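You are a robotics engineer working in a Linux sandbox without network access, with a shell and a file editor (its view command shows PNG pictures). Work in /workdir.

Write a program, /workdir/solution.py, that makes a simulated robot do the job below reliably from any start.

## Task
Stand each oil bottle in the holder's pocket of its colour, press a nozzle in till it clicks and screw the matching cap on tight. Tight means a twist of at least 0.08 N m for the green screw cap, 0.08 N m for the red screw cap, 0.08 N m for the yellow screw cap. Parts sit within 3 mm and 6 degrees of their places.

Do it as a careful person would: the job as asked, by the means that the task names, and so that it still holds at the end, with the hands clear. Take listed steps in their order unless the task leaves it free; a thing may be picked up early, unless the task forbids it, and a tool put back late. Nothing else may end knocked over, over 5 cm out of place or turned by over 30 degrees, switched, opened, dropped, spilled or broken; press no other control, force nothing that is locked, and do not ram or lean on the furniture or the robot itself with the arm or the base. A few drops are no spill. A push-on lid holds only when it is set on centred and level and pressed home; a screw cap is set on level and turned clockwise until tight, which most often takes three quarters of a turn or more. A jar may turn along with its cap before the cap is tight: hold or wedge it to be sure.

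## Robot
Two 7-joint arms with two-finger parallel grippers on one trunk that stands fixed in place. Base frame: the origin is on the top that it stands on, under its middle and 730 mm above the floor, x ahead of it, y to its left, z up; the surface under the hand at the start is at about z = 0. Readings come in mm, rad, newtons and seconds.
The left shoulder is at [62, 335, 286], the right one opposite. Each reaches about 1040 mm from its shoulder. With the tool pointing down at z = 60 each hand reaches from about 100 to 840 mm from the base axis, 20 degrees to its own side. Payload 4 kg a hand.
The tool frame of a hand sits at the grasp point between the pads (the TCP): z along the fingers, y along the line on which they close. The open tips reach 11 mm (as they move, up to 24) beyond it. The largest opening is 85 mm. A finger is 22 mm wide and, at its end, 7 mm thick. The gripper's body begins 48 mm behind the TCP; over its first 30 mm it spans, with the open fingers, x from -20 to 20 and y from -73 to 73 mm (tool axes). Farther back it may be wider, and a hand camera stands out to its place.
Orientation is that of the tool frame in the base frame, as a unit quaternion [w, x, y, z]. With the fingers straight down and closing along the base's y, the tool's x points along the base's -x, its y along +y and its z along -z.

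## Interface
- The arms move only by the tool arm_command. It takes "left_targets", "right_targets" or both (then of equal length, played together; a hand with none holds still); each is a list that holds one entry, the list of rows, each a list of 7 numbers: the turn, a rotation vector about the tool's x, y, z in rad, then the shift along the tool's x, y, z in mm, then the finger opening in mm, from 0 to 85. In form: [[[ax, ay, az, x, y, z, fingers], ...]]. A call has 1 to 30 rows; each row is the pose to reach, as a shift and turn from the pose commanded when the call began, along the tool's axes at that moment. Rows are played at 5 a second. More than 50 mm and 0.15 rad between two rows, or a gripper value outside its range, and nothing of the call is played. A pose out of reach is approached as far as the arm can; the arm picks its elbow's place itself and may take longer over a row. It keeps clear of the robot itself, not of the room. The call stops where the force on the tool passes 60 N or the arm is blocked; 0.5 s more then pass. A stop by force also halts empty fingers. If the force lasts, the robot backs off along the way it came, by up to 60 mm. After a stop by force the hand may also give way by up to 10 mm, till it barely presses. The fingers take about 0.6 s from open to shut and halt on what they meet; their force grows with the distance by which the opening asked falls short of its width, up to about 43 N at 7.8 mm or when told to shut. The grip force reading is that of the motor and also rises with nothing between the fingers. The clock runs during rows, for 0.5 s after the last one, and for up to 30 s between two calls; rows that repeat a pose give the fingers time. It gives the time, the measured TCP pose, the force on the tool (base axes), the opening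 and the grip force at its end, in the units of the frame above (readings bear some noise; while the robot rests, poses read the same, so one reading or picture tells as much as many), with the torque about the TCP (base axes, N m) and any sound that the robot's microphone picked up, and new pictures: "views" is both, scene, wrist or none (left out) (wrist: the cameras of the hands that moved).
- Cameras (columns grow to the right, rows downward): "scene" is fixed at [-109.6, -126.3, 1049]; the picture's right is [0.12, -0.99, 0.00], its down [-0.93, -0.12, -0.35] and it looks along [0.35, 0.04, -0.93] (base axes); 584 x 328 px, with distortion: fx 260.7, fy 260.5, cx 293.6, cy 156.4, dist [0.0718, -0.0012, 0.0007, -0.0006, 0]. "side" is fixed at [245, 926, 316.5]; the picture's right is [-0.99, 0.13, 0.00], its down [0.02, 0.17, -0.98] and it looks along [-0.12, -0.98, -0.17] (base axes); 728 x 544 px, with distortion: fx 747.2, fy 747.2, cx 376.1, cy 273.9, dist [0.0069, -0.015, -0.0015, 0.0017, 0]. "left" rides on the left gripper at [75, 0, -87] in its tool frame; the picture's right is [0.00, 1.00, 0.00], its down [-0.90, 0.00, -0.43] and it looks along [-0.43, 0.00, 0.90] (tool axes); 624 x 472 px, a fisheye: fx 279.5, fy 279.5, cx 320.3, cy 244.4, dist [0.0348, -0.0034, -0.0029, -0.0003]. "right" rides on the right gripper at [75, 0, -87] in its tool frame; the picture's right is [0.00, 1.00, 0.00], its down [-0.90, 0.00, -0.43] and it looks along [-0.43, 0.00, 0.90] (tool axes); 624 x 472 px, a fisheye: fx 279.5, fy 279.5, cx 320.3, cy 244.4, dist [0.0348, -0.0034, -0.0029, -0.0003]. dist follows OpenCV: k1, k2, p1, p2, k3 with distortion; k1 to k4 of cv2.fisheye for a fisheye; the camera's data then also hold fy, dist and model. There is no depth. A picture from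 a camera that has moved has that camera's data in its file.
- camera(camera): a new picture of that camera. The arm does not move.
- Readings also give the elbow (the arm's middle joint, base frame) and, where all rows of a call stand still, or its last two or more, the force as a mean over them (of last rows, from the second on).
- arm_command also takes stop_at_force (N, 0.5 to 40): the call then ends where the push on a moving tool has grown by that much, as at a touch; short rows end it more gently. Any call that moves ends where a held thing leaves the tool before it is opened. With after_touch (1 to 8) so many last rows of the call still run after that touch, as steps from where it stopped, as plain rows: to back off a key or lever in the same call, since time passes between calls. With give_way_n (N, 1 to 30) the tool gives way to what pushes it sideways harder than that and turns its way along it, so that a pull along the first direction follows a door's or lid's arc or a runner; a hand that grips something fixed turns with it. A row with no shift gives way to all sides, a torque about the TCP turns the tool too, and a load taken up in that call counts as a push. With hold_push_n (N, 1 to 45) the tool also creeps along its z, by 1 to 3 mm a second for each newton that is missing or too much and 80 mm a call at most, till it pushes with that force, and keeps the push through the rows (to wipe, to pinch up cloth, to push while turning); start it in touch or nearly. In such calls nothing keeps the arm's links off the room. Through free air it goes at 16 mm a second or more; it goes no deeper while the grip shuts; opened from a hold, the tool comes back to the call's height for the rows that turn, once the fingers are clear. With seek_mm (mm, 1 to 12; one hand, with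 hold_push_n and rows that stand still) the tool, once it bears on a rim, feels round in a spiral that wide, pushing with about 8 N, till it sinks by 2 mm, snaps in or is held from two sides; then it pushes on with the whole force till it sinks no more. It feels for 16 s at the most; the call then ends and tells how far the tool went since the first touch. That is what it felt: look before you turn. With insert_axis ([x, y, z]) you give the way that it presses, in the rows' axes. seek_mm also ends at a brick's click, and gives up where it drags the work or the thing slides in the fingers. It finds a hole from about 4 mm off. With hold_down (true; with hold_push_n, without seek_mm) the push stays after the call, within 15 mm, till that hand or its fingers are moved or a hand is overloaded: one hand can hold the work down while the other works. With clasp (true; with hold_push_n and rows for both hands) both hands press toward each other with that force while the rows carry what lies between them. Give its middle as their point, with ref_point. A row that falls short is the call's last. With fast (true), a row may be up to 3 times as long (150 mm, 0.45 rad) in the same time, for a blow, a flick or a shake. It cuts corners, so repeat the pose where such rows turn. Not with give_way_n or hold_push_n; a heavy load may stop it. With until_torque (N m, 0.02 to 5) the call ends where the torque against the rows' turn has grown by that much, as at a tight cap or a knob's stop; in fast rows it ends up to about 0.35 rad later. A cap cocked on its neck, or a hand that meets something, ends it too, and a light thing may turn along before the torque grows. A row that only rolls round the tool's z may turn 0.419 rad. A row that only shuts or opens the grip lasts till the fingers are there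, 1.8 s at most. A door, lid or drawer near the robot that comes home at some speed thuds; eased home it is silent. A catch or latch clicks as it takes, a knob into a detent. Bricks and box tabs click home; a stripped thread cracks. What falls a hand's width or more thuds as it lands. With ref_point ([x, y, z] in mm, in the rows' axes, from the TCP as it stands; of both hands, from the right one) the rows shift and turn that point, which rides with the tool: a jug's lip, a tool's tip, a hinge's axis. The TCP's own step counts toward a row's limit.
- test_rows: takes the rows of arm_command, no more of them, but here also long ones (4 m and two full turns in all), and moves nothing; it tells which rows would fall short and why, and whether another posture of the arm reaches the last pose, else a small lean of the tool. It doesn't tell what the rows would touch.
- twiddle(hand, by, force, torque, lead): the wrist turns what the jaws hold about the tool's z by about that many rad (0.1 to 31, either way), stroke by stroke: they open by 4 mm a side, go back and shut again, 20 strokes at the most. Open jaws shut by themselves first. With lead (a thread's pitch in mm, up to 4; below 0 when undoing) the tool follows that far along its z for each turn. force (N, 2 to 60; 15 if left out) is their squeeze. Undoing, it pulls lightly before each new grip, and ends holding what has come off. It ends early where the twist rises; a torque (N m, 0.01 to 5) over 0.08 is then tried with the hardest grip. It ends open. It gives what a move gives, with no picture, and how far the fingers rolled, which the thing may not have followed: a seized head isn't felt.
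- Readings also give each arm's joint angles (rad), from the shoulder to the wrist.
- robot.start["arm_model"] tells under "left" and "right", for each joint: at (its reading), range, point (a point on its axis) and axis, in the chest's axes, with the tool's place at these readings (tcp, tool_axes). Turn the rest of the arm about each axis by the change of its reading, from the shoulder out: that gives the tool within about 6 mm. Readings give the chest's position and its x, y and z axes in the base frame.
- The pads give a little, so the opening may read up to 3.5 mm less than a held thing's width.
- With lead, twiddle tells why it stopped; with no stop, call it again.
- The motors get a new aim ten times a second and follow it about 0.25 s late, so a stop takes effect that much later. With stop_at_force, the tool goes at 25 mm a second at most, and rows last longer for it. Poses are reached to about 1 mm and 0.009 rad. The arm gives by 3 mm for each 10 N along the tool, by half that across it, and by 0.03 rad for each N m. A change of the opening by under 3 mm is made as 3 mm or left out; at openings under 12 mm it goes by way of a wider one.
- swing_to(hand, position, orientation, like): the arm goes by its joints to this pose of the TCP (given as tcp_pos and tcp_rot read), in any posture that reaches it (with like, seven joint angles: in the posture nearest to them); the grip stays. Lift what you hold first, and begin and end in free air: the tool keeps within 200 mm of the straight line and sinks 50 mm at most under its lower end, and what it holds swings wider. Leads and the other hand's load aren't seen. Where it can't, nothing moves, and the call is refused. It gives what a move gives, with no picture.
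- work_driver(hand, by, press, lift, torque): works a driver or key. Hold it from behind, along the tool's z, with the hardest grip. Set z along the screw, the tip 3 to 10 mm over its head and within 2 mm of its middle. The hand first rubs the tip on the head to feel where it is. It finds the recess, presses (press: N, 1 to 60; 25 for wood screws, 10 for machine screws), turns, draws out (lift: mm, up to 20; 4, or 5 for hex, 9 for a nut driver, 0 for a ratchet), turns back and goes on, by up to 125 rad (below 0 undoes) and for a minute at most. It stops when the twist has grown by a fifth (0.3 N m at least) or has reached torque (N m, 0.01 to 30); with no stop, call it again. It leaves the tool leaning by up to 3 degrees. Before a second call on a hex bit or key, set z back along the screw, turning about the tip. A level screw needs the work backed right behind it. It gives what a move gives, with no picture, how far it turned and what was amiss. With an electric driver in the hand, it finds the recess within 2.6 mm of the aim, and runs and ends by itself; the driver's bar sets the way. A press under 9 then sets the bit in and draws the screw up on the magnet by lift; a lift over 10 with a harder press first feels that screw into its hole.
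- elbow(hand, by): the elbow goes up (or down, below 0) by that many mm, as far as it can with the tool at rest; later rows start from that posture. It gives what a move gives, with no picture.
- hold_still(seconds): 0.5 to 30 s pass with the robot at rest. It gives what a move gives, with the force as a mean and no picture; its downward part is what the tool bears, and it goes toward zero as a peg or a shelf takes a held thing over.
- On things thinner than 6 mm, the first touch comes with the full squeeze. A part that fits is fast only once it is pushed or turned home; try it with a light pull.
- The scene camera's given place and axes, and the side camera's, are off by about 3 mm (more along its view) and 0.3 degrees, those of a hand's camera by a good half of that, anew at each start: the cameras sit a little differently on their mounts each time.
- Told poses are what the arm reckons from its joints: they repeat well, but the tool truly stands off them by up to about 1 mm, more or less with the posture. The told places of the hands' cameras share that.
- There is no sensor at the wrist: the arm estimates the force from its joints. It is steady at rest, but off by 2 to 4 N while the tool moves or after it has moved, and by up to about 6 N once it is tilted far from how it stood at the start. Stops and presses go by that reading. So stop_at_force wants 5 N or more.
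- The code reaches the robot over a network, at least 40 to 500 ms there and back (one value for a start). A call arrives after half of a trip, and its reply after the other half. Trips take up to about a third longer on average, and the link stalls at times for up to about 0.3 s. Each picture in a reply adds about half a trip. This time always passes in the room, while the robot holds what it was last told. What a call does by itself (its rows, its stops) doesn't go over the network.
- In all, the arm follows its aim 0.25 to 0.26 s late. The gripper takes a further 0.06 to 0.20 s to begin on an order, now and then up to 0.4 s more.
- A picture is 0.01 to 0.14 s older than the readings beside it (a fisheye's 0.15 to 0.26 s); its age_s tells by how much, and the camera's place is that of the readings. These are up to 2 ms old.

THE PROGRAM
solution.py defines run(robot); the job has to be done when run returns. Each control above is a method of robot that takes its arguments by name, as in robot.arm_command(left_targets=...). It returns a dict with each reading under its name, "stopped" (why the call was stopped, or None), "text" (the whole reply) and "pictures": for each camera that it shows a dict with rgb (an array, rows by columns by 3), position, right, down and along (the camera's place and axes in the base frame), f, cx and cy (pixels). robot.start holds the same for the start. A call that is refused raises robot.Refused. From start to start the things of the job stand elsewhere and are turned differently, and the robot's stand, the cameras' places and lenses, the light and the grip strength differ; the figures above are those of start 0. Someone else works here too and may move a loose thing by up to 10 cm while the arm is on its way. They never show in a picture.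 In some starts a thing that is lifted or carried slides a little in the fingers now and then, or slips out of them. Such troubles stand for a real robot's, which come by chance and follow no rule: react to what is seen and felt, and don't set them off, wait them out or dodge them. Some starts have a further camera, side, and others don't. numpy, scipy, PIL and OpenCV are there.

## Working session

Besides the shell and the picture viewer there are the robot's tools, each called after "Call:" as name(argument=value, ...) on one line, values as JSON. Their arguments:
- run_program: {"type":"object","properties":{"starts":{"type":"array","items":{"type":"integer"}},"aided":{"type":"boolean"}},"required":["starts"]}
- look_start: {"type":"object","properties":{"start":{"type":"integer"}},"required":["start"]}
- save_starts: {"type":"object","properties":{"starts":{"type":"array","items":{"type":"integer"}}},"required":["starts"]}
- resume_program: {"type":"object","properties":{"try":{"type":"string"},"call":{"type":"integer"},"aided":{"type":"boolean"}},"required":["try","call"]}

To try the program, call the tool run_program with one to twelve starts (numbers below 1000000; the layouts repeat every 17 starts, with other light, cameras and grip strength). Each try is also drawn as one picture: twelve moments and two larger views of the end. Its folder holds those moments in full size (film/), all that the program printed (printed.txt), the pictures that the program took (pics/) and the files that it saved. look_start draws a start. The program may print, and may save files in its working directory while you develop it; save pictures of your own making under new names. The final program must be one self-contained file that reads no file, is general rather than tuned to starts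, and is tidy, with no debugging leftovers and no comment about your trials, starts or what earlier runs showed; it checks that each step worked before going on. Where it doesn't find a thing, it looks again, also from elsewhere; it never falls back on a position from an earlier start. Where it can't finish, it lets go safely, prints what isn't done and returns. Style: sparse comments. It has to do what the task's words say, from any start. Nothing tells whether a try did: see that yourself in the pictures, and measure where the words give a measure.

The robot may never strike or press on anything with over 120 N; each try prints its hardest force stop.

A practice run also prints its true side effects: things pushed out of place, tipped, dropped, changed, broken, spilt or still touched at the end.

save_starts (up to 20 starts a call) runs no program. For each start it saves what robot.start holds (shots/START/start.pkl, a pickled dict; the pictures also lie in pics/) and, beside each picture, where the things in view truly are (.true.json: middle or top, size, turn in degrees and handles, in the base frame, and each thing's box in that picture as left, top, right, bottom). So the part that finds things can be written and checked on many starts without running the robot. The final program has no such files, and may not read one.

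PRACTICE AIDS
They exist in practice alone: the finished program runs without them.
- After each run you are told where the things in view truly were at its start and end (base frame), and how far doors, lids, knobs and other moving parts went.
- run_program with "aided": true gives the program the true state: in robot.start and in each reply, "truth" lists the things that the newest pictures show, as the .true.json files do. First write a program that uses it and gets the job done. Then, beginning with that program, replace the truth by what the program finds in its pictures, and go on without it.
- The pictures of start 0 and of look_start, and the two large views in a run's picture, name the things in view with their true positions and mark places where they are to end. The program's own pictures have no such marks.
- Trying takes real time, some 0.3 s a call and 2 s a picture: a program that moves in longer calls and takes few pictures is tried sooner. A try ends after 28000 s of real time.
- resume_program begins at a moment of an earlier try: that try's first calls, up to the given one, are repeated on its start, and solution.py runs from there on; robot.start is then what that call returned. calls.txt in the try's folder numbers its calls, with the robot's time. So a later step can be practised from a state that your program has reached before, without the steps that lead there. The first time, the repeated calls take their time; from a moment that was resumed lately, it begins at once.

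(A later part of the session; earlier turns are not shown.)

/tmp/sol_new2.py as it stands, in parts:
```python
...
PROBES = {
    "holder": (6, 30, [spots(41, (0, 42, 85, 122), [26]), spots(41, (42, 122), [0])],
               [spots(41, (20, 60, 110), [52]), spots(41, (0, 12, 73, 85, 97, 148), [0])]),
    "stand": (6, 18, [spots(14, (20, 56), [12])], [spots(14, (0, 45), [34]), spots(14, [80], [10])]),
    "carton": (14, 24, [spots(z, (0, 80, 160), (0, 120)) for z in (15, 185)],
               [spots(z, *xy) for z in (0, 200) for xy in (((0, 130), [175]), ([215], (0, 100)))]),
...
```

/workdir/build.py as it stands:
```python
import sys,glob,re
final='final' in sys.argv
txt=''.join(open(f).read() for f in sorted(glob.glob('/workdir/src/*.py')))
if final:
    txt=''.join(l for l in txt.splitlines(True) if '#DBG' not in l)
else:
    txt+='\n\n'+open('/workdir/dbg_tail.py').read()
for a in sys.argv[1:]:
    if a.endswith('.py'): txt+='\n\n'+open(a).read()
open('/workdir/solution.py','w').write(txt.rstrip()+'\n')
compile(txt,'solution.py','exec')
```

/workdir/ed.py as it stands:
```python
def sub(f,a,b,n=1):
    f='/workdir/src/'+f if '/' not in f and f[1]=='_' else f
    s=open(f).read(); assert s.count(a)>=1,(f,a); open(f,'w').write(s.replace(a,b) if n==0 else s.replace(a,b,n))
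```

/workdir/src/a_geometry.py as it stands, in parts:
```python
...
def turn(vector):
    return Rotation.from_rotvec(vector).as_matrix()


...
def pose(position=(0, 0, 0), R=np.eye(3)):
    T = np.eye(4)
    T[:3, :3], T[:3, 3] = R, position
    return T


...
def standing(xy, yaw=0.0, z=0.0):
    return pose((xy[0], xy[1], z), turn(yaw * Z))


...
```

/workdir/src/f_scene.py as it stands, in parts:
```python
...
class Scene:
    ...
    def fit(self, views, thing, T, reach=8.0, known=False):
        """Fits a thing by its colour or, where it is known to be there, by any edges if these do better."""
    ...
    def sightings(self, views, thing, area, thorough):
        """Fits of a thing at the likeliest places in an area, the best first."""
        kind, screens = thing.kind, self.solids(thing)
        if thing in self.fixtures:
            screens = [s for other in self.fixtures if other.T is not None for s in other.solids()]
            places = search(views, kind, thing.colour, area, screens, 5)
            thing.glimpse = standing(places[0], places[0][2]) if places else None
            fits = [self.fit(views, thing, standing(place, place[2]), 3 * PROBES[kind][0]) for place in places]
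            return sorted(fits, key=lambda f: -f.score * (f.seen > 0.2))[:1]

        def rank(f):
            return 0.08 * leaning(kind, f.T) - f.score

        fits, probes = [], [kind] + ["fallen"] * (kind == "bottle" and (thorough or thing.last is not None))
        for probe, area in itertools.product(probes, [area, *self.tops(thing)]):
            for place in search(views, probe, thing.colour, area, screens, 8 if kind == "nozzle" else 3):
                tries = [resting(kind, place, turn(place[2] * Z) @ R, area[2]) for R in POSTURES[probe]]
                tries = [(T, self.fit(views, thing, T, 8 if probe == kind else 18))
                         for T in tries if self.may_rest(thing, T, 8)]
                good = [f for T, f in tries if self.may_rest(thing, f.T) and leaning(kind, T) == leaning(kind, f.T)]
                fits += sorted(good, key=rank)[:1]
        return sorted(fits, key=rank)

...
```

```bash
cd /workdir && cat src/h_eyes.py && cat src/i_job.py
```

```text
# ---------------------------------------------------------------- looking about

class Scout:
    """Takes pictures, and takes the empty hands to where they are needed."""

    def __init__(self, body, scene, planner):
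        self.body, self.scene, self.planner = body, scene, planner
        self.first_views = {camera: [] for camera in ("scene", *HANDS)}
        self.tints, self.errors, self.visited = {}, {}, []

    def view(self, camera, picture):
        body, screens = self.body, MAST[:3]
        for hand, arm in body.arms.items():
            links = arm.link_solids(body.joints(hand), body.opening[hand])
            own = links[:2] + finger_solids(body.tool(hand), min(body.width(hand), OPEN))
            screens = screens + arm.column + (own if hand == camera else links)
        view = View(picture, body.tool(camera) if camera in HANDS else None, screens)
        first, fresh = self.first_views[camera], [view]
        if len(first) < 5 and (camera == "scene" or body.width(camera) > OPEN - 1) or not first:
            first.append(view)
            fresh, self.tints[camera] = first, table_tint(first)
            if camera in HANDS:
                self.errors[camera] = camera_error(first) if body.width(camera) > OPEN - 1 else np.zeros(3)
        for each in fresh:
            each.gauge(self.tints[camera], self.scene.solids())
            if camera in HANDS:
                each.eye = each.told + each.tool[:3, :3] @ self.errors[camera]
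        return view

    def picture(self, camera):
        self.body.call("hold_still", seconds=0.5)
        return self.view(camera, self.body.call("camera", camera=camera)["pictures"][camera])

    def look(self, camera):
        view = self.picture(camera)
        self.scene.follow(view)
        return view

    def ceiling(self):
        """The height above which nothing that is unknown or that someone has moved can stand."""
        tall = self.scene.fixtures[:2]
        return 275.0 if any(thing in self.scene.missing() for thing in tall) else SAFE_HEIGHT - 25

    def rise(self, hand):
        body, solids = self.body, self.scene.solids(self.scene.held)
        T, balls = body.aim[hand], hand_balls(body.opening[hand])
        if hand_clearance(T[None], balls, [], -self.ceiling())[0] > 20:
            return
        ways = [way for way, _ in self.planner.way_up(hand, T, body.opening[hand], solids)] or [-T[:3, 2], Z]
        lift = self.ceiling() + 45 - (apply(T, balls[:, :3])[:, 2] - balls[:, 3]).min()
        for way in ways:
            goal = moved(T, way / max(way[2], 0.4) * lift)
            if body.can_follow(hand, between(T, goal)) or way is ways[-1]:
                body.go(hand, goal)
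                return

    def travel(self, hand, q):
        """Parks the other arm and swings this one, both above everything."""
        solids = self.scene.solids(self.scene.held) + [slab(self.ceiling())]
        for each in HANDS:
            self.rise(each)
        self.body.park(other_hand(hand), solids)
        self.body.swing(hand, q, solids)
        self.planner.last_hand = hand

    def park(self):
        for hand in HANDS:
            self.rise(hand)
        for hand in sorted(HANDS, key=lambda hand: hand != self.planner.last_hand):
            self.body.park(hand, self.scene.solids() + [slab(self.ceiling())])

    def visit(self, points, weights, facing=None, without=None):
        """Takes a picture from where the points show best, and, where given, from the sides that they face."""
        body, planner, solids = self.body, self.planner, self.scene.solids()
        heights = (330,) if self.ceiling() > 200 else (195, 260, 330)
        tools = np.array([pose(p, downward(a * np.pi / 4)) for a in range(8)
                          for p in itertools.product(range(90, 760, 70), range(-450, 560, 70), heights)])
        cameras = tools @ CAMERA_IN_TOOL

        def worth(cameras):
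            rays = points - cameras[:, None, :3, 3]
            value = weights * ramp(280 / length(rays), 0.4, 0.75 if len(points) > 50 else 1.3)
            if facing is not None:
                value = value * ramp(-(unit(rays) * facing).sum(-1), 0.2, 0.65)
            x, y, z = np.moveaxis(unit(rays) @ cameras[:, :3, :3], -1, 0)
            return value * (z > 0.6) * (y > -0.7) * (y < np.where(np.abs(x) < 0.22, 0.45, 0.1))

        value = worth(cameras).sum(1)
        for eye in self.visited[-6:]:
            value *= 0.3 + 0.7 * ramp(length(cameras[:, :3, 3] - eye), 40, 160)
        index = np.argsort(-value)[:500]
        options = []
        for hand in HANDS:
            q, cost = planner.postures(hand, tools[index], solids + [slab(self.ceiling())])
            cost += 0.3 * np.abs(q - body.joints(hand)).max(-1)
            clear = np.isfinite(cost).any(1) & (planner.gaps(hand, tools[index], OPEN, solids) > 25)
            for i in np.flatnonzero(clear)[:40]:
                k, view, j = np.nanargmin(cost[i]), copy.copy(self.first_views[hand][0]), index[i]
                view.eye, view.R = cameras[j, :3, 3], cameras[j, :3, :3].T
                view.screens = MAST[:3] + finger_solids(tools[j], OPEN) + self.scene.posts
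                each = worth(cameras[j, None])[0]
                share = each @ view.sees(points, self.scene.solids(without)) / max(each.sum(), 1e-9)
                options.append((value[j] * share / (12 + cost[i, k]), hand, j, q[i, k]))
        for _, hand, j, q in sorted(options, key=lambda option: -option[0])[:5]:
            q = planner.follows(hand, q, [tools[j]], solids)
            if q is not None:
                self.visited.append(cameras[j, :3, 3])
                self.rise(hand)
                if body.opening[hand] < OPEN:
                    body.jaws(hand, OPEN)
                self.travel(hand, q)
                return self.look(hand)
        raise Trouble("no place to look from")

    def search(self, views, looks=10):
        """Looks from more and more places until all things are found."""
        scene, points = self.scene, TABLE_POINTS[::7] + 12 * Z
        for look in range(looks + 1):
            scene.find(views, thorough=look > 2)
            missing = scene.missing()
            if look >= 5:
                for thing in set(missing) & set(scene.fixtures) - {scene.holder}:
                    thing.absent = True
            if not missing or look == looks:
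                return
            glimpsed = [thing for thing in scene.fixtures[:2] if thing in missing and thing.glimpse is not None]
            if glimpsed and look % 2:
                corners = np.vstack([apply(thing.glimpse, SHAPES[thing.kind][0]) for thing in glimpsed])
                views = views + [self.visit(corners, np.ones(len(corners)))]
                continue
            middle = (300, 0, 0) if scene.holder.T is None else scene.holder.centre
            centres = [middle if thing.last is None else thing.last[:3, 3] for thing in missing]
            spread = [300 if thing.last is None else 110 + 40 * look for thing in missing]
            weights = sum(np.exp(-0.5 * (length(points - c) / s) ** 2) for c, s in zip(centres, spread))
            weights *= clearance(points[:, None], 0, scene.solids()) > 0
            for view in views:
                shown = view.sees(points, scene.solids()) * ramp(view.scale(points), 0.4, 0.65)
                weights *= 1 - 0.85 * shown * view.trust
            views = views + [self.visit(points, weights)]

    def survey(self):
        scene = self.scene
        for hand in HANDS:
            self.view(hand, self.body.robot.start["pictures"][hand])
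        self.park()
        views = [self.picture(camera) for camera in ("scene", *HANDS)]
        self.search(views)
        views = [view for first in self.first_views.values() for view in first]
        for _ in range(9 * (scene.holder.T is not None)):
            scene.read_labels(views)
            if scene.pockets:
                break
            sides = np.array([(x, y, 20) for x in (-POCKET_PITCH, 0, POCKET_PITCH) for y in (-38, 38)])
            points, facing = apply(scene.holder.T, sides), np.sign(sides[:, 1:2]) * scene.holder.T[:3, 1]
            shown = sum(view.sees(points, scene.solids()) * view.scale(points)
                        * ramp((unit(view.eye - points) * facing).sum(1), 0, 1) for view in views)
            near = (facing * points).sum(1) < 0
            views.append(self.visit(points, (1 + near) / (0.3 + shown), facing))

    def inspect(self, thing):
        """Has a closer look at a part as long as it isn't plain which way it points."""
        for _ in range(4):
            if thing.T is None or thing.looks > 2:
                return
            if thing.kind == "cap" and thing.evidence < 0.7:
                facing = np.array([-thing.axis, thing.axis])
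                target = thing.centre + 22 * facing, np.ones(2), facing
            elif thing.doubts or max([view.scale(thing.centre) for view in thing.views], default=0) < 0.6:
                target = thing.centre[None], np.ones(1)
            else:
                return
            thing.looks += 1
            self.visit(*target, without=thing)




# ---------------------------------------------------------------- the job

TWIST, PITCH = 0.2, 3.0
PATIENCE = 10


def hops(distance):
    return [0 * Z] + [distance * heading(a * DEG) for a in (0, 180, 60, 240, 120, 300)]


class Job:
    """Does the steps of the task, checks each, and tries again where one has failed."""

    def __init__(self, robot):
        self.body = Body(robot)
        self.scene = Scene(MAST[:1] + [solid for arm in self.body.arms.values() for solid in arm.column])
        self.planner = Planner(self.body, self.scene)
        self.scout = Scout(self.body, self.scene, self.planner)
        self.part = None

    def lower(self, hand, end, beyond=5.0):
        """Goes down until the hand meets something; tells how far above the end that was."""
        body = self.body
        for _ in range(4):
            before = body.tool(hand)[2, 3]
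            arrived = body.go(hand, moved(end, -beyond * Z), step=4, stop_at_force=6)
            left = body.tool(hand)[2, 3] - end[2, 3]
            if arrived or left < 7 or before - body.tool(hand)[2, 3] < 2.5:
                break
        dbg("lower", round(left, 1))  #DBG
        return left

    def push(self, hand, limit, least=-np.inf):
        """Pushes straight down, harder and harder, until something clicks; tells how far the hand sank."""
        body = self.body
        start, rest = body.tool(hand), body.force(hand)[2]
        for _ in range(22):
            if body.force(hand)[2] - rest > (least if self.clicked() else limit):
                break
            drift = (body.tool(hand) - start)[:3, 3] * (1, 1, 0)
            if not body.play(hand, [moved(body.aim[hand], -2.2 * Z - 0.7 * drift)] * 3):
                break
        sunk = start[2, 3] - body.tool(hand)[2, 3]
        body.go(hand, pose(body.tool(hand)[:3, 3], start[:3, :3]))
        dbg("push", round(sunk, 1), self.clicked())  #DBG
        return sunk

    def clicked(self):
        return "snap" in self.body.sounds or "click" in self.body.sounds

    def holds(self, hand):
        return self.body.width(hand) > max(self.body.opening[hand] + 0.7, 5)

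    def keep_hold(self, hand):
        """Makes sure that the part is still between the fingers; one that was held askew may have turned there."""
        body, thing = self.body, self.scene.held
        snug = DIAMETER.get(thing.kind, OPEN) - 3
        if not self.holds(hand) and body.opening[hand] > snug:
            body.jaws(hand, snug)
        if not self.holds(hand):
            thing.T, self.scene.held = body.tool(hand), None
            thing.lose()
            body.jaws(hand, max(body.opening[hand], body.width(hand)) + 9)
            body.call("hold_still", seconds=2.0)
            raise Setback(f"the {thing} slipped out of the {hand} hand")

    def let_go(self, plan, T):
        body, hand = self.body, plan.pick.hand
        body.jaws(hand, plan.pick.grip.width + 12)
        plan.thing.T, plan.thing.views, plan.thing.looks, self.scene.held = T, [], 0, None
        body.go(hand, back(body.aim[hand], STANDOFF[plan.thing.kind]), step=15)

    def reach(self, plan):
        """Brings the open fingers round a part, looking twice on the way; gives the hand's pose there."""
        body, scene, scout = self.body, self.scene, self.scout
        thing, pick = plan.thing, plan.pick
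        hand, standoff, planned = pick.hand, STANDOFF[thing.kind], thing.T
        places = {part: part.centre for part in scene.parts if part.T is not None}

        def corrected():
            for part, place in places.items():
                if part.T is None or length(part.centre - place) > 8:
                    raise Setback(f"the {part} is not where it was")
            if apart(thing.T, planned)[1] > 0.3:
                raise Setback(f"the {thing} lies differently than thought")
            return thing.T @ inverse(planned) @ pick.grip.tool

        scout.travel(hand, pick.q)
        scout.look(hand)
        tool = corrected()
        body.jaws(hand, pick.opening)
        path = through([body.aim[hand], pick.high, back(tool, standoff)], 30)
        if not body.can_follow(hand, np.concatenate([path, through([path[-1], tool, path[-1]]), plan.path])):
            self.planner.failed.append(pick)
            raise Setback(f"the {hand} arm can't make that move")
        if not body.play(hand, path):
            raise Trouble(f"the {hand} hand was stopped on its way")
        view = scout.look(hand)
        corrected()
        close = scene.fit([view], thing, thing.T, 3, True)
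        dbg("close", thing, round(close.score, 2), round(close.seen, 2), (close.T - thing.T)[:3, 3].round(1), (close.T - planned)[:3, 3].round(1))  #DBG
        if close.score > SURE and close.seen > 0.4:
            ray = unit(thing.centre - view.eye)
            unsure = (apply(close.T, Z * height(thing.kind) / 2) - thing.centre) @ ray
            thing.T = moved(close.T, -unsure * ray * (1, 1, 0))
        tool = corrected()
        body.must_go(hand, back(tool, standoff))
        for _ in range(2):
            if body.go(hand, tool, step=5, stop_at_force=8) or apart(body.tool(hand), tool)[0] < 2.5:
                return tool
        body.go(hand, back(tool, standoff), step=15)
        thing.lose()
        raise Trouble(f"the {hand} hand did not get to the {thing}")

    def take(self, plan):
        """Grips a part, no harder than it takes to carry it; gives the hand's pose."""
        body, thing, pick = self.body, plan.thing, plan.pick
        hand, width = pick.hand, pick.grip.width
        try:
            tool = self.reach(plan)
            least = width - 3 if plan.target else min(0.6 * width, 16)
            for opening in np.arange(width - 3, least - 3.6, -3.5):
                body.jaws(hand, opening)
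                if body.width(hand) > opening + 1.8:
                    break
            dbg("width", body.width(hand), width)  #DBG
< truncated lines 304-351 >
...lse self.set_down)(plan, end)
        except Setback:
            gap = (body.tool(hand) @ held - plan.goal)[:3, 3]
            if plan.target in self.scene.bottles and length(gap[:2]) < 10 and gap[2] < 55:
                thing.T, thing.seat = plan.goal, plan.target
            raise
        except Trouble:
            if plan.target in self.scene.bottles:
                plan.target.views, plan.target.done = [], False
            raise
        finally:
            if self.scene.held:
                self.put_back(plan, tool)

    def set_down(self, plan, end):
        left = self.lower(plan.pick.hand, end, 2.0)
        self.keep_hold(plan.pick.hand)
        if left > (SLIDE + 5 if plan.thing.kind == "bottle" else 8):
            self.planner.taken.append(plan.goal[:3, 3])
            raise Trouble(f"something is in the way of the {plan.thing}")
        self.let_go(plan, plan.goal)
        self.scout.look(plan.pick.hand)

    def probe(self, plan, end, side):
        """Lowers a part a little to one side of its seat; tells how far above the seat it stops."""
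        body, thing, hand = self.body, plan.thing, plan.pick.hand
        goal = moved(end, side)
        if length((goal - body.aim[hand])[:2, 3]) > 1:
            clear = moved(body.aim[hand], 4 * Z)
            body.must_go(hand, clear, moved(goal, Z * (clear - goal)[2, 3]))
        left = self.lower(hand, goal)
        self.keep_hold(hand)
        if left < -4:
            raise Trouble(f"the {thing} missed the {plan.target}")
        if thing.kind == "cap" and left > 25:
            thing.T, thing.evidence = thing.T @ pose(Z * CAP_HEIGHT, turn(np.pi * Y)), 2.0
            raise Trouble(f"the {thing} is upside down")
        return left

    def insert(self, plan, end, slack):
        """Lowers a part to its seat; where it catches on an edge, tries to each side and then further downhill."""
        sides, levels = hops(3.0), []
        for k in range(len(sides) + 3):
            if k == len(sides):
                downhill = -unit(np.dot(levels, sides))
                sides += [5.4 * turn(a * DEG * Z) @ downhill for a in (0, 35, -35)]
            levels.append(self.probe(plan, end, sides[k]))
            if levels[-1] < slack:
                return
        best = int(np.argmin(levels)) if min(levels) < levels[0] - 0.8 else 0
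        if levels[best] > slack + 3 or self.probe(plan, end, sides[best]) > slack + 3:
            raise Trouble(f"the {plan.thing} won't go in")

    def stand(self, plan, end):
        self.insert(plan, end, SLIDE + 5)
        self.let_go(plan, plan.goal)
        plan.thing.seat = plan.target
        self.scout.look(plan.pick.hand)

    def plug(self, plan, end):
        """Pushes a nozzle in as hard as a grip on its collar allows; the rest is done from above."""
        body, nozzle, hand = self.body, plan.thing, plan.pick.hand
        body.jaws(hand, 0)
        for side in hops(2.2):
            level = self.probe(plan, end, side)
            sunk = self.push(hand, 22) if level < 13 else 0.0
            self.keep_hold(hand)
            if self.clicked() or sunk > 1.4 or level - sunk < 4.5:
                break
        else:
            raise Trouble(f"the {nozzle} won't go in")
        self.let_go(plan, plan.goal)
        nozzle.seat, nozzle.clicked = plan.target, self.clicked()
        self.scout.look(hand)

    def set_on(self, plan, end):
        self.insert(plan, end, 5)
        self.let_go(plan, plan.goal)
        plan.thing.seat = plan.target
        self.scout.look(plan.pick.hand)

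    def hover(self, part, level, opening):
        """Brings a hand straight over a part; gives the hand and its pose at that level."""
        body = self.body
        hand, q = self.planner.from_above(part, level, opening)
        self.scout.travel(hand, q)
        if body.opening[hand] < 40:
            body.jaws(hand, 45)
        self.scout.look(hand)
        body.jaws(hand, opening)
        return hand, pose(np.append(part.centre[:2], level), body.aim[hand][:3, :3])

    def drag(self, part):
        """Slides a lying part out of a corner, under the shut fingertips."""
        body, solids = self.body, self.scene.solids(part) + self.scene.posts
        balls, ways = thing_balls(part.kind, part.T), np.array([heading(a * DEG) for a in range(0, 360, 20)])
        room = [clearance(balls[:, :3] + by * ways[:, None], balls[:, 3], solids) for by in (15, 30, 45)]
        way = ways[np.argmax(np.min(room, 0) + np.mean(room, 0))]
        hand, end = self.hover(part, part.centre[2] + 5 + tip_reach(0), 0)
        body.must_go(hand, moved(end, 40 * Z))
        if self.lower(hand, end, 0.0) > 1.5:
            body.go(hand, moved(body.aim[hand], -1.5 * Z))
            body.go(hand, moved(body.aim[hand], 45 * way), step=4, stop_at_force=15)
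        body.go(hand, moved(body.aim[hand], 40 * Z), step=10)

    def confirm(self, bottle):
        """Makes sure from above that a bottle stands upright in its pocket."""
        top = apply(bottle.T, [BOTTLE_HEIGHT * Z])
        for look in range(4):
            if any(unit(view.eye - top[0])[2] > 0.7 and view.scale(top[0]) > 0.8 for view in bottle.views):
                break
            if look < 3:
                self.scout.visit(top, np.ones(1), Z, bottle)
        if not bottle.views or length(bottle.T[:3, 3] - self.scene.pocket(bottle.colour)[:3, 3]) > 7:
            bottle.lose()
            raise Trouble(f"the {bottle} is not in its pocket")
        bottle.done = True

    def pinch(self, part, angles, least):
        """Shuts the fingers on a part that sits on a bottle, which also rights it; gives the hand and its pose."""
        body, bottle = self.body, part.seat
        hand, grip = self.hover(bottle, bottle.T[2, 3] + CAP_LOOSE + CAP_HEIGHT, 44)
        body.must_go(hand, moved(grip, 32 * Z))
        if self.lower(hand, grip, 0.0) > 4:
            raise Trouble(f"the fingers don't pass the {part}")
        for angle in angles:
            body.go(hand, grip @ pose(R=turn(angle * DEG * Z)))
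            body.jaws(hand, 0)
            width = body.width(hand)
            body.jaws(hand, 38)
            dbg("pinch", width)  #DBG
        if width < least:
            part.lose()
            raise Trouble(f"the {part} is not on the {bottle}")
        return hand, grip

    def press(self, nozzle):
        """Presses a nozzle home and square, with a fingertip on its collar to each side of the spout."""
        body, bottle, opening = self.body, nozzle.seat, 11
        hand, end = self.hover(bottle, bottle.T[2, 3] + NOZZLE_HOME + COLLAR_TOP + tip_reach(opening), opening)
        body.sounds = ""
        # Where a fingertip lands on a leaning spout, the hand turns until the spout passes between the fingers.
        for angle in (0, 90, 45, -45):
            goal = end @ pose(R=turn(angle * DEG * Z))
            body.must_go(hand, pose(moved(end, 28 * Z)[:3, 3], body.aim[hand][:3, :3]), moved(goal, 28 * Z))
            touch = self.lower(hand, goal, 7.0)
            if touch < 7.5:
                break
        left = touch - self.push(hand, 32 if nozzle.clicked else 46, 32) if -4 < touch < 9 else touch
        wedged = body.reading[hand + "_gripper_force"] > 10
        if wedged:
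            body.jaws(hand, 30)
        body.go(hand, moved(goal, 35 * Z), step=10)
        nozzle.clicked |= self.clicked()
        if touch <= -4:
            nozzle.lose()
            raise Trouble(f"the nozzle is not on the {bottle}")
        if sum([nozzle.clicked, abs(left + 0.7) < 2.2 and not wedged, nozzle.failures >= 3]) < 2:
            bottle.views = []
            self.pinch(nozzle, (-45, 45, 0), 6)
            raise Trouble(f"the nozzle on the {bottle} is not yet home")
        nozzle.done = True

    def twiddle(self, hand, by):
        """Turns the cap under the hand; tells how far, and whether the twist asked for was reached."""
        body = self.body
        reply = body.call("twiddle", hand=hand, by=by, force=20, torque=TWIST, lead=PITCH * np.sign(by))
        body.aim[hand], body.opening[hand] = body.tool(hand), body.width(hand)
        return abs(reply["fingers rolled"]), "torque asked" in (reply["stopped"] or "")

    def screw(self, cap):
        """Turns a cap until it is tight, then feels whether it has gone all the way down."""
        body, bottle = self.body, cap.seat
        hand, grip = self.pinch(cap, (0,), 23)
        tight = False
        for by in (14, 3, 3, 3):
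            rolled, stopped = self.twiddle(hand, by)
            tight = stopped and rolled < 0.8
            if tight:
                break
        level = bottle.T[2, 3] + CAP_TIGHT + CAP_HEIGHT + tip_reach(0)
        touch = pose(np.append(grip[:2, 3], level), body.aim[hand][:3, :3])
        body.must_go(hand, moved(touch, 16 * Z), step=15)
        body.jaws(hand, 0)
        proud = self.lower(hand, touch)
        body.go(hand, moved(touch, 25 * Z), step=10)
        if not tight or abs(proud) > 2.5:
            raise Trouble(f"the {cap} is not yet tight")
        cap.T, cap.done = bottle.T @ pose(CAP_TIGHT * Z), True

    def look_again(self):
        """Finds whatever has gone missing."""
        scene, scout = self.scene, self.scout
        scout.rise(self.planner.last_hand or HANDS[0])
        views = [scout.look(self.planner.last_hand or HANDS[0])]
        scene.find(views)
        if scene.missing():
            scout.park()
            scout.search(views + [scout.picture("scene")])
        for thing in scene.missing():
            thing.absent = True

    def choose(self, parts):
        """A plan that takes one of the parts home or, failing that, makes this easier."""
        planner, scene = self.planner, self.scene
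        for part in parts:
            plan = planner.home(part, planner.target(part))
            if plan:
                return plan
        for part in parts:
            plan = planner.aside(part, lambda thing: planner.home(thing, planner.target(thing)))
            if plan:
                return plan
        for part in parts:
            gaps = {other: length(other.centre - part.centre) for other in scene.parts
                    if other is not part and other.T is not None and not other.seat}
            for other in sorted(gaps, key=gaps.get)[:3]:
                plan = gaps[other] < 130 and planner.aside(other, lambda _: planner.picks(part, False))
                if plan:
                    return plan

    def start_over(self, part):
        """With no plan for a part, finds it afresh; if that has been tried, shifts it first."""
        self.planner.failed.clear()
        part.failures += 1
        try:
            if part.failures > 2 and abs(part.axis[2]) < 0.9:
                self.drag(part)
        finally:
            part.lose()
        raise Trouble(f"no way to take the {part}")

    def clear_holder(self):
        """Moves away parts that would be out of reach once the bottles stand in the holder."""
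        scene, planner = self.scene, self.planner
        future = [s for bottle in scene.bottles for s in bottle.solids(scene.pocket(bottle.colour))]
        future += [s for cap in scene.caps for s in cap.solids(scene.pocket(cap.colour) @ pose(CAP_TIGHT * Z))]

        def handy(part):
            scene.expected = future
            try:
                return any(planner.approach(part, pick)[0] for pick in planner.picks(part, False)[:6] if pick.cost < 9)
            finally:
                scene.expected = []

        for part in scene.nozzles + scene.caps:
            if part.T is not None and part.failures < 3 and clearance(part.centre[None, None], 0, future, 150)[0] < 110:
                if not handy(part):
                    plan = planner.aside(part, handy)
                    if plan:
                        self.part = part
                        self.move(plan)
                        return True
        return False

    def advance(self):
        """Does the next thing that needs doing; tells whether there was one."""
        scene, planner = self.scene, self.planner
        if scene.missing():
            self.look_again()
        if not any(bottle.seat for bottle in scene.bottles):
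            for part in scene.nozzles + scene.caps:
                self.scout.inspect(part)
            if scene.missing() or self.clear_holder():
                return True
        for group, finish in ((scene.bottles, self.confirm), (scene.nozzles, self.press), (scene.caps, self.screw)):
            parts = [p for p in group if not p.done and p.T is not None and p.failures < PATIENCE]
            parts = sorted((p for p in parts if p.seat or planner.target(p)), key=lambda p: (not p.seat, p.failures))
            if not parts:
                continue
            self.part = parts[0]
            if parts[0].seat:
                finish(parts[0])
                return True
            for part in parts:
                self.scout.inspect(part)
            if not scene.missing():
                plan = self.choose(parts)
                if plan is None:
                    self.start_over(parts[0])
                self.part = plan.thing
                self.move(plan)
            return True
        return False

    def work(self):
        scene = self.scene
        self.scout.survey()
        for thing in scene.missing():
            thing.absent = True
        if scene.pockets is None:
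            raise Trouble("the holder and its labels were not found")
        searches = 2
        for _ in range(150):
            self.part = None
            try:
                if self.advance():
                    continue
                if not searches or not any(part.absent for part in scene.parts):
                    return
                searches -= 1
                for part in scene.parts:
                    part.absent = False
            except Exception as trouble:
                print(f"{trouble}; trying again")
                dbg_crash() if not isinstance(trouble, Trouble) else 0  #DBG
                if self.part:
                    self.part.failures += 0.25 if isinstance(trouble, Setback) else 1

    def unfinished(self):
        scene = self.scene
        for bottle in scene.bottles:
            done = {part.kind for part in scene.riders(bottle) + [bottle] if part.done}
            for kind, step in (("bottle", "is not in its pocket"), ("nozzle", "has no nozzle clicked in"),
                               ("cap", "has no cap screwed tight")):
                if kind not in done:
                    yield f"the {bottle} {step}"


def run(robot):
    job = Job(robot)
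    dbg_begin(job)  #DBG
    for step in (job.work, job.scout.park):
        try:
            step()
        except Exception as trouble:
            print(trouble)
            dbg_crash() if not isinstance(trouble, Trouble) else 0  #DBG
    left = list(job.unfinished())
    print("Not done: " + "; ".join(left) if left else "All three bottles are in place, plugged and capped.")
    dbg_end(job)  #DBG
```

```bash
cd /workdir && cat src/e_vision.py; cat t_carton.py t_c3.py
```

```text
# ---------------------------------------------------------------- seeing

def ramp(value, low, high):
    return np.clip((value - low) / (high - low), 0, 1)


def log_colour(rgb):
    """Redness, blueness and lightness."""
    log = np.log(rgb + np.float32(5))
    return np.stack([log[..., 0] - log[..., 1], log[..., 2] - log[..., 1], log.mean(-1)], -1)


# How well a colour, taken relative to the table's, goes with each material.
TONES = {
    "green": lambda a, b, l: ramp(-a, 0.1, 0.3) * ramp(-b, -0.15, 0.0),
    "red": lambda a, b, l: ramp(a + 0.35 * b, 0.22, 0.45),
    "yellow": lambda a, b, l: ramp(-b, 0.3, 0.65) * ramp(0.07 - 0.27 * b - a, -0.05, 0.05) * ramp(a, -0.25, -0.1),
    "white": lambda a, b, l: np.clip(l + 2 * np.minimum(b, 0.2) - 2 * np.maximum(abs(a + 0.05) - 0.1, 0), -0.6, 1.5),
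    "wood": lambda a, b, l: ramp(a - 0.4 * b, 0.1, 0.25) * ramp(a + 0.27 * b, -0.02, 0.08) * ramp(-b, 0.0, 0.1),
    "light": lambda a, b, l: 5 + 1.5 * l,
}
TABLE_POINTS = np.stack(np.meshgrid(np.arange(0, 760, 12.0), np.arange(-450, 560, 12.0), [0.0]), -1).reshape(-1, 3)


class View:
    """A picture, its camera, and the parts of the robot that were in the way."""

    def __init__(self, picture, tool=None, screens=()):
        self.R = np.array([picture["right"], picture["down"], picture["along"]])
        self.told = self.eye = np.array(picture["position"], float)
        self.K = np.array([[picture["f"], 0, picture["cx"]], [0, picture["fy"], picture["cy"]], [0, 0, 1]])
        self.dist, self.fisheye = np.array(picture["dist"], float), picture["model"] == "fisheye"
        self.rgb, self.tool, self.screens = picture["rgb"], tool, list(screens)
        self.trust = 1.0 if tool is not None else 0.3
        self.table = np.array([0.1, -0.25, 4.6])

    def table_colours(self, solids):
        points = TABLE_POINTS[self.sees(TABLE_POINTS, solids)]
        return log_colour(self.sample(self.project(points))), length(points - self.eye) ** -2.0

    def gauge(self, tint, solids):
        """Takes the bare table, whose tint in this camera is known, as the reference for all colours."""
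        colours, weight = self.table_colours(solids)
        bare = length((colours[:, :2] - tint) / (0.04, 0.07)) < 1
        self.table = np.append(tint, np.average(colours[bare, 2], 0, weight[bare]) if bare.sum() > 10 else 4.5)

    def project(self, points):
        x, y, z = np.moveaxis((points - self.eye) @ self.R.T, -1, 0)
        d = self.dist
        if self.fisheye:
            r = np.hypot(x, y) + 1e-9
            t = np.minimum(np.arctan2(r, z), 1.5)
            s = t * (1 + t ** 2 * (d[0] + t ** 2 * (d[1] + t ** 2 * (d[2] + t ** 2 * d[3])))) / r
            u, v = x * s, y * s
        else:
            z = np.maximum(z, np.hypot(x, y) / 1.7 + 1e-9)
            x, y = x / z, y / z
            r = x * x + y * y
            s = 1 + r * (d[0] + r * (d[1] + r * d[4]))
            u, v = x * s + 2 * d[2] * x * y + d[3] * (r + 2 * x * x), y * s + d[2] * (r + 2 * y * y) + 2 * d[3] * x * y
        return np.stack([u, v], -1) * self.K.diagonal()[:2] + self.K[:2, 2]

    def rays(self, pixels):
        undistort = cv2.fisheye.undistortPoints if self.fisheye else cv2.undistortPoints
        flat = undistort(np.array(pixels, float).reshape(-1, 1, 2), self.K, self.dist).reshape(-1, 2)
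        return unit(np.c_[flat, np.ones(len(flat))] @ self.R)

    def sees(self, points, solids=()):
        """Which points are in the picture and not behind a solid."""
        flat = points.reshape(-1, 3)
        size = np.array(self.rgb.shape[1::-1])
        seen = (np.abs(self.project(flat) - size / 2) < size / 2 - 4).all(1)
        seen &= unit(flat - self.eye) @ self.R[2] > (0.55 if self.fisheye else 0.52)
        for solid in self.screens + list(solids):
            index = np.flatnonzero(seen)
            start = (self.eye - solid.T[:3, 3]) @ solid.T[:3, :3]
            if (np.abs(start) > solid.half).any():
                way = solid.T[:3, :3].T @ (flat[index] - self.eye).T + 1e-9
                middle, span = -start[:, None] / way, np.array(solid.half)[:, None] / np.abs(way)
                seen[index] = np.maximum((middle - span).max(0), 0) > np.minimum((middle + span).min(0), 1)
        return seen.reshape(points.shape[:-1])

    def narrowed(self, solids, point, size):
        """This view with just those screens and solids that may hide a thing at a point."""
        view, way = copy.copy(self), np.linspace(self.eye, point, 24)
        view.screens = [s for s in self.screens + list(solids)
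                        if s.distance(way).min() < size + s.r / 2 + length(self.eye - point) / 40]
        return view

    def shaded(self, point):
        """This view with the table round a point as the reference for lightness, if it is darker there."""
        view, around = copy.copy(self), point * (1, 1, 0) + ring(0, 24, n=5)
        around = around[self.sees(around)]
        if len(around) > 3:
            light = np.median(log_colour(self.sample(self.project(around)))[:, 2])
            view.table = np.append(self.table[:2], min(self.table[2], light))
        return view

    def sample(self, pixels):
        flat = pixels.reshape(-1, 2)
        rgb = [map_coordinates(self.rgb[..., k], flat.T[::-1], np.float32, 1, "nearest") for k in range(3)]
        return np.stack(rgb, -1).reshape(*pixels.shape[:-1], 3)

    def tone(self, name, rgb):
        return TONES[name](*np.moveaxis(log_colour(rgb) - self.table, -1, 0))

    def scale(self, point):
        """Pixels for each mm at a point."""
        return self.K[0, 0] / length(point - self.eye)

    def outline(self, pieces):
        """Points on the silhouette of convex pieces, and the outward normals there in the picture."""
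        middle = np.vstack(pieces).mean(0)
        R = frame(self.R[1], unit(np.vstack(pieces) - self.eye).mean(0))
        step = max(1.5 / self.scale(middle), np.ptp(np.vstack(pieces), axis=0).max() / 60)

        def flatten(points):
            local = (points - self.eye) @ R
            return (1000 * local[:, :2] / np.maximum(local[:, 2:], 1)).astype(np.float32)

        rims = [piece[cv2.convexHull(flatten(piece), returnPoints=False)[:, 0]] for piece in pieces]
        points, tangents = [], []
        for rim in rims:
            edges = np.roll(rim, -1, 0) - rim
            ends = np.cumsum(length(edges))
            along = np.arange(step / 2, ends[-1], step)
            k = np.searchsorted(ends, along)
            on = rim[k] + edges[k] - unit(edges[k]) * (ends[k] - along)[:, None]
            free = np.ones(len(on), bool)
            for other in rims:
                if other is not rim:
                    corners = flatten(other)
                    sides, to = unit(np.roll(corners, -1, 0) - corners), flatten(on)[:, None] - corners
                    free &= (sides[:, 0] * to[..., 1] - sides[:, 1] * to[..., 0]).min(1) < -0.3
            points.append(on[free])
            tangents.append(unit(edges[k])[free])
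        points = np.vstack(points)
        tangents = unit(self.project(points + 0.1 * np.vstack(tangents)) - self.project(points))
        return points, tangents[:, ::-1] * (1, -1)

    def edges(self, points, normals, tone, reach):
        """Offset in pixels of the material's edge along each normal, and how plain that edge is."""
        steps = np.arange(-int(2 * reach) - 4, int(2 * reach) + 5) / 2
        rgb = self.sample(self.project(points)[:, None] + steps[:, None] * normals[:, None])
        rgb = gaussian_filter1d(rgb, 1.0, axis=1)
        if tone == "any":
            colour = log_colour(rgb) * (2.0, 2.0, 1.5)
            contrast = np.clip(length(colour[:, :-8] - colour[:, 8:]) - 0.1, 0, 1)
        else:
            match = self.tone(tone, rgb)
            contrast = np.clip(match[:, :-8] - match[:, 8:], 0, 1) * ramp(match[:, :-8], -0.3, 0.2)
        slope = length(rgb[:, 5:-3] - rgb[:, 3:-5])
        best = np.argmax(contrast * np.sqrt(slope) * (1 - 0.5 * (steps[4:-4] / reach) ** 2), 1)
        rows = np.arange(len(best))[:, None]
        near = np.clip(best[:, None] + np.arange(-2, 3), 0, slope.shape[1] - 1)
        weight = (slope[rows, near] - slope[rows, near].min(1, keepdims=True)) ** 2 + 1e-6
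        return (steps[4 + near] * weight).sum(1) / weight.sum(1), contrast[rows[:, 0], best]


# Flat patches with a plain edge: outline, the way they face, and their tone, or None for a dark hole.
LABEL = np.array([(x, 14, z) for x in (-14.3, 14.3) for z in (35, 79)])
MARKS = {"bottle": [(ring(BOTTLE_HEIGHT, 6.5), Z, None), (LABEL, Y, "white"), (LABEL * (1, -1, 1), -Y, "white")],
         "holder": [(ring(HOLDER_HEIGHT, 24.8, 15.3, 7.5, cx=k * POCKET_PITCH), Z, None) for k in (-1, 0, 1)]}
# Below these heights an outline is blurred by shadows and reflections.
PLAIN_ABOVE = {"bottle": 65.0, "holder": 3.0}
Model = namedtuple("Model", "pieces tone marks above")
Fit = namedtuple("Fit", "T score seen")


def model_of(kind, colour):
    return Model(SHAPES[kind], colour, MARKS.get(kind, []), PLAIN_ABOVE.get(kind, -1.0))


def contour(view, model, T, solids=()):
    """The visible edges of a model as (points, normals, tone), and the share of them that is visible."""
    points, normals = view.outline([apply(T, piece) for piece in model.pieces])
    plain = (points - T[:3, 3]) @ T[:3, 2] > model.above
    lines = [(points[plain], normals[plain], model.tone)]
    for corners, facing, tone in model.marks:
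        if unit(view.eye - apply(T, corners.mean(0))) @ T[:3, :3] @ facing > (0.12 if tone else 0.3):
            points, normals = view.outline([apply(T, corners)])
            lines.append((points, normals, tone) if tone else (points, -normals, "light"))
    seen = [view.sees(points, solids) for points, _, _ in lines]
    lines = [(points[s], normals[s], tone) for (points, normals, tone), s in zip(lines, seen) if s.any()]
    return lines, np.concatenate(seen).sum() / max(sum(map(len, seen)), 1)


def robust_step(J, offset, trust, spread):
    step = np.zeros(J.shape[1])
    for softness in (3, 1.5, 1, 1):
        weight = trust / (1 + ((offset - J @ step) / (spread * softness)) ** 2)
        step = np.linalg.solve(J.T * weight @ J + 0.05 * np.eye(len(step)), J.T * weight @ offset)
    return step


def fit(views, model, T, solids=(), shifts=(X, Y), turns=(Z,), reach=8.0):
    """Moves a model along shifts and about turns until its outline lies on the edges in the views."""
    middle = (np.vstack(model.pieces).min(0) + np.vstack(model.pieces).max(0)) / 2
    size = length(np.vstack(model.pieces) - middle).max()
    views = [view.narrowed(solids, apply(T, middle), size + reach) for view in views]
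    views = [view for view in views if view.sees(apply(T, np.vstack(model.pieces))).any()]
    if size < 30:
        views = [view.shaded(apply(T, middle)) for view in views]
    moves = np.array([np.r_[v, 0, 0, 0] for v in shifts] + [np.r_[0, 0, 0, v] / size for v in turns]).reshape(-1, 6)
    for reach in np.geomspace(reach, min(reach, 1.0), 6) if len(moves) else ():
        centre, rows = apply(T, middle), [np.zeros((0, len(moves) + 3))]
        for view in views:
            pixels = max(reach * view.scale(centre), 2.0 if view.tool is not None else 3.0)
            for points, normals, tone in contour(view, model, T)[0]:
                offset, plain = view.edges(points, normals, tone, pixels)
                nudged = points + 0.1 * (moves[:, None, :3] + np.cross(moves[:, None, 3:], points - centre))
                slopes = 10 * ((view.project(nudged) - view.project(points)) * normals).sum(-1)
                rows.append(np.c_[slopes.T, offset, ramp(plain, 0.05, 0.5) * view.trust ** 2, 0 * offset + pixels / 3])
        rows = np.vstack(rows)
        twist = robust_step(rows[:, :-3], *rows[:, -3:].T) @ moves
        R = turn(twist[3:])
        T = pose(centre + twist[:3] - R @ centre, R) @ T
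    score = weight = seen = 0.0
    for view in views:
        lines, share = contour(view, model, T)
        scale = view.scale(apply(T, middle))
        slack = max(0.8, 0.6 * scale, 0.012 * size * scale) * (1 if view.tool is not None else 2.5)
        if share > 0.15:
            offset, plain = np.hstack([view.edges(*line, 2 * slack) for line in lines])
            score += np.mean(ramp(plain, 0.1, 0.45) * np.exp(-0.5 * (offset / slack) ** 2)) * share * scale * view.trust
            weight += share * scale * view.trust
            seen += share * min(1.0, 1.6 * scale if size < 80 else 1) * (view.trust if size < 200 else 1)
    return Fit(T, score / max(weight, 1e-6), seen)


def table_tint(views):
    """The commonest tint of the table in views of one camera."""
    tints = np.vstack([view.table_colours([])[0][:, :2] for view in views] + [[(0.1, -0.25)]])
    tints = tints[length((tints - (0.1, -0.25)) / (0.17, 0.22)) < 1]
    near = length((tints[::max(1, len(tints) // 150), None] - tints) / (0.03, 0.05)) < 1
    return tints[near[np.argmax(near.sum(1))]].mean(0)


def spots(z, xs, ys, cy=0.0):
    """Points at every pairing of the given x and y, to both sides."""
    return np.unique([(i * x, cy + j * y, z) for x in xs for y in ys for i in (1, -1) for j in (1, -1)], axis=0)


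# For the search: cell size, number of headings, points that should show the thing and points that should not.
PROBES = {
    "holder": (6, 30, [spots(41, (0, 42, 85, 122), [26]), spots(41, (42, 122), [0])],
               [spots(41, (20, 60, 110), [52]), spots(41, (0, 12, 73, 85, 97, 148), [0])]),
    "stand": (6, 18, [spots(14, (20, 56), [12])], [spots(14, (0, 45), [34]), spots(14, [80], [10])]),
    "carton": (14, 24, [spots(z, (0, 80, 160), (0, 120)) for z in (15, 185)],
               [spots(z, *xy) for z in (0, 200) for xy in (((0, 130), [175]), ([215], (0, 100)))]),
    "leaflet": (10, 60, [spots(z, (0, 100, 190), [0], 0.6 * z - 95) for z in (20, 130, 245)],
                [spots(z, [240], [0], 0.6 * z - 95) for z in (20, 130, 245)]
                + [spots(300, (0, 150), [0], 85), spots(0, (0, 100, 190), [0], -125)]),
    "bottle": (4, 1, [ring(z, 8, n=2) for z in (12, 55, 95)], [ring(z, 38, n=3) for z in (55, 95)]),
    "fallen": (4, 12, [spots(20, (32, 50), [0]), spots(20, (10, 32), [16])],
               [spots(20, (0, 35), [40]), spots(20, [82], [8])]),
    "cap": (4, 1, [ring(14, 6, n=2)], [ring(14, 30, n=3)]),
    "nozzle": (3, 1, [ring(11, 3, n=2)], [ring(11, 20, n=3)]),
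}


def search(views, kind, tone, area, solids, count):
    """The likeliest places (x, y, heading) of a thing that rests on the level z of an area."""
    cell, headings, inside, outside = PROBES[kind]
    (x0, x1), (y0, y1), level = area
    margin = int(length(np.vstack(outside)[:, :2]).max() / cell) + 2
    xs, ys = (np.arange(a - margin * cell, b + margin * cell, cell) for a, b in ((x0, x1), (y0, y1)))
    layers = {}
    for z in set(np.vstack(inside + outside)[:, 2]):
        points = np.stack(np.broadcast_arrays(xs[:, None], ys, float(z + level)), -1).astype(np.float32)
        total, weight = 0.0, 0.1
        for view in views:
            seen = view.sees(points[1::3, 1::3], solids).astype(np.float32)
            seen = cv2.resize(seen, points.shape[1::-1]) ** 2 * view.scale(points)
            rgb = cv2.remap(view.rgb, view.project(points).astype(np.float32), None, cv2.INTER_LINEAR)
            total, weight = total + seen * np.maximum(view.tone(tone, rgb), -(kind == "nozzle")), weight + seen
        layers[z] = (total / weight).astype(np.float32)
    angles = np.arange(headings) / headings * (2 * np.pi if kind == "leaflet" else np.pi)
    scores = np.zeros((headings, len(xs) - 2 * margin, len(ys) - 2 * margin), np.float32)
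    for score, angle in zip(scores, angles):
        for points, sign in ((np.vstack(inside), 1), (np.vstack(outside), -1)):
            for (i, j, _), z in zip(np.round(points @ turn(angle * Z).T / cell).astype(int) + margin, points[:, 2]):
                score += sign / len(points) * layers[z][i:i + score.shape[0], j:j + score.shape[1]]
    best = scores.max(0)
    peaks = np.argwhere((best == maximum_filter(best, 7)) & (best > 0.12))
    peaks = peaks[np.argsort(-best[tuple(peaks.T)])[:count]]
    return [(xs[i + margin], ys[j + margin], angles[scores[:, i, j].argmax()]) for i, j in peaks]


def open_end(view, T, solids):
    """Evidence that the foot of a cap is its open end: a closed end is evenly lit, an open one is not."""
    for z, sign in ((0.0, 1), (CAP_HEIGHT, -1)):
        disc = apply(T, np.vstack([ring(z, r, n=n) for r, n in ((2, 2), (4.5, 4), (7, 6), (9, 7))]))
        facing = -sign * unit(view.eye - disc.mean(0)) @ T[:3, 2]
        if facing > 0.25 and view.sees(disc, solids).all():
            spread = np.ptp(np.percentile(log_colour(view.sample(view.project(disc)))[:, 2], (8, 92)))
            plain = min(1, facing * view.scale(disc[0]) / 0.45) ** 2 * view.trust
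            return sign * np.clip((spread - 0.45) / 0.25, -1, 1.3) * plain
    return 0.0


def camera_error(views):
    """How far a hand camera sits from its told place, in the tool's axes, as the open finger pads show it."""
    lines = [((11, 49.2, 7), (11, 49.2, -22), 20), ((11, 44, 7), (11, 44, -22), 12),
             ((-7, 42.5, 10.9), (7, 42.5, 10.9), 20), ((-10.7, 42.5, 5), (-10.7, 42.5, -21), 24),
             ((11, 44, 7.2), (11, 48, 8), 6)]
    points = np.vstack([np.linspace(*line) * (1, side, 1) for line in lines for side in (1, -1)])
    smooth = [cv2.GaussianBlur(np.sqrt(view.rgb.astype(np.float32)), (0, 0), 0.9) for view in views]
    edges = np.sqrt(np.median([length(np.dstack([cv2.Sobel(s, -1, 1, 0), cv2.Sobel(s, -1, 0, 1)])) for s in smooth], 0))
    view, error = views[0], np.zeros(3)
    for step, n in ((0.6, 11), (0.2, 4), (0.06, 4)):
        tries = error + step * np.array(list(itertools.product(range(-n, n + 1), repeat=3)))
        pixels = view.project(apply(view.tool, points - tries[:, None]) + view.eye - view.told)
        error = tries[map_coordinates(edges, np.moveaxis(pixels, -1, 0)[::-1], order=1).sum(1).argmax()]
    return error


import sys,pickle,os
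exec(open('vv.py').read())
def dbg(*a): pass
LAY={1:(1000,50),0:(300,-550),2:(350,-700),7:(350,-400),4:(350,-500),9:(350,-600),12:(300,-450),11:(350,-400),16:(350,-500),5:(350,-500)}
runs=sys.argv[1:]
src=open('src/e_vision.py').read(); s0=src[src.index('def search('):src.index('def open_end')]
def variant(prior,count,peak=7):
    s=s0.replace('total, weight = 0.0, 0.1',f'total, weight = {0.1*prior}, 0.1').replace('maximum_filter(best, 7)',f'maximum_filter(best, {peak})')
    g=dict(globals()); exec(s,g); return lambda v,k,t,a,so,c: g['search'](v,k,t,a,so,count)
V={'base':variant(0,5),'p.3':variant(.3,5),'p.5':variant(.5,5),'p.7':variant(.7,5),'p.5x10':variant(.5,10,5)}
for run in runs:
    L=dv.load(run); n=int(run.split('start')[1])%17
    k=[i for i,r in enumerate(L) if 'pictures' in r and r['pictures'] and i>0][:8]
    views=views_of(L[:k[-1]+1]); del L
    row={}
    for name,f in V.items():
        search=f; out=''
        for m in (3,4,5,6,7):
            sc=Scene(MAST[:1]); c=sc.fixtures[1]
            fs=sc.sightings(views[:m],c,FIXTURE_AREA,False)
            ok=fs and length(fs[0].T[:2,3]-LAY[n])<20; acc=fs and fs[0].score>0.57 and fs[0].seen>0.55
            out+='O' if ok and acc else 'o' if ok else 'X' if acc else '.'
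        row[name]=out
    print(run,n,row,flush=True)
exec(open('vv.py').read())
L=dv.load(sys.argv[1]); views=views_of(L[:40]); sc=Scene(MAST[:1]); c=sc.fixtures[1]
for v in views: 
    x=sc.fit([v],c,standing((1000,50),7*DEG),10); print(v.name,v.eye,x.T[:2,3],round(x.score,2),round(x.seen,2))
for m in range(3,len(views)+1):
    print(m,[np.round(p,1).tolist() for p in search(views[:m],'carton','wood',FIXTURE_AREA,[],5)],[(x.T[:2,3],round(x.score,2),round(x.seen,2)) for x in sc.sightings(views[:m],c,FIXTURE_AREA,False)])
a=[];b=[]
for v in [views[0]]+views[3:7]:
    t=v.tone('wood',v.rgb.astype(np.float32))
    a.append(cv2.resize(v.rgb[...,::-1],(280,200))); b.append(cv2.resize(np.dstack([t*255]*3).astype(np.uint8),(280,200)))
cv2.imwrite('v/m.png',np.vstack([np.hstack(a),np.hstack(b)]))
```

```bash
cd /workdir && cat > p1.py <<'EOF'
from ed import sub
sub('f_scene.py', '''            thing.glimpse = standing(places[0], places[0][2]) if places else None
            fits = [self.fit(views, thing, standing(place, place[2]), 3 * PROBES[kind][0]) for place in places]
''', '''            tries = [standing(place, place[2]) for place in places]
            thing.glimpse = tries[0] if tries else None
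            # A carton of which only a corner shows may just as well stand crosswise.
            corners = list(itertools.product((-40, 40), (-40, 40), [0])) * (kind == "carton")
            tries += [T @ pose(corner, turn(np.pi / 2 * Z)) for T in tries[:2] for corner in corners]
            fits = [self.fit(views, thing, T, 3 * PROBES[kind][0]) for T in tries]
''')
EOF
python3 p1.py && python3 build.py && sed -i "s/^V=.*/V={'base':variant(0,5)}/" t_carton.py && ls runs | tail -60 | tr '\n' ' ' && time python3 t_carton.py 026_start103 026_start120 036_start154 036_start137 020_start86 017_start52
```

```text
020_start89 021_start59 022_start83 023_start83 024_start59 024_start83 024_start88 024_start90 024_start91 024_start92 024_start93 024_start94 024_start95 024_start96 024_start97 024_start98 025_start100 025_start101 025_start102 025_start103 025_start104 025_start105 025_start106 025_start107 025_start108 025_start109 025_start110 025_start111 026_start102 026_start103 026_start107 026_start112 026_start113 026_start114 026_start115 026_start116 026_start117 026_start118 026_start120 027_start118 028_start102 029_start118 030_start102 031_start102 032_start102 033_start114 034_start107 035_start107 036_start121 036_start122 036_start123 036_start124 036_start125 036_start126 036_start127 036_start128 036_start137 036_start141 036_start145 036_start154 026_start103 1 {'base': '....O'}
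026_start120 1 {'base': '.....'}
036_start154 1 {'base': 'OOOOO'}
036_start137 1 {'base': 'OOOOO'}
020_start86 1 {'base': 'OOOOO'}
017_start52 1 {'base': 'OOOOO'}
real	0m21.375s
user	0m19.964s
sys	0m1.529s
```

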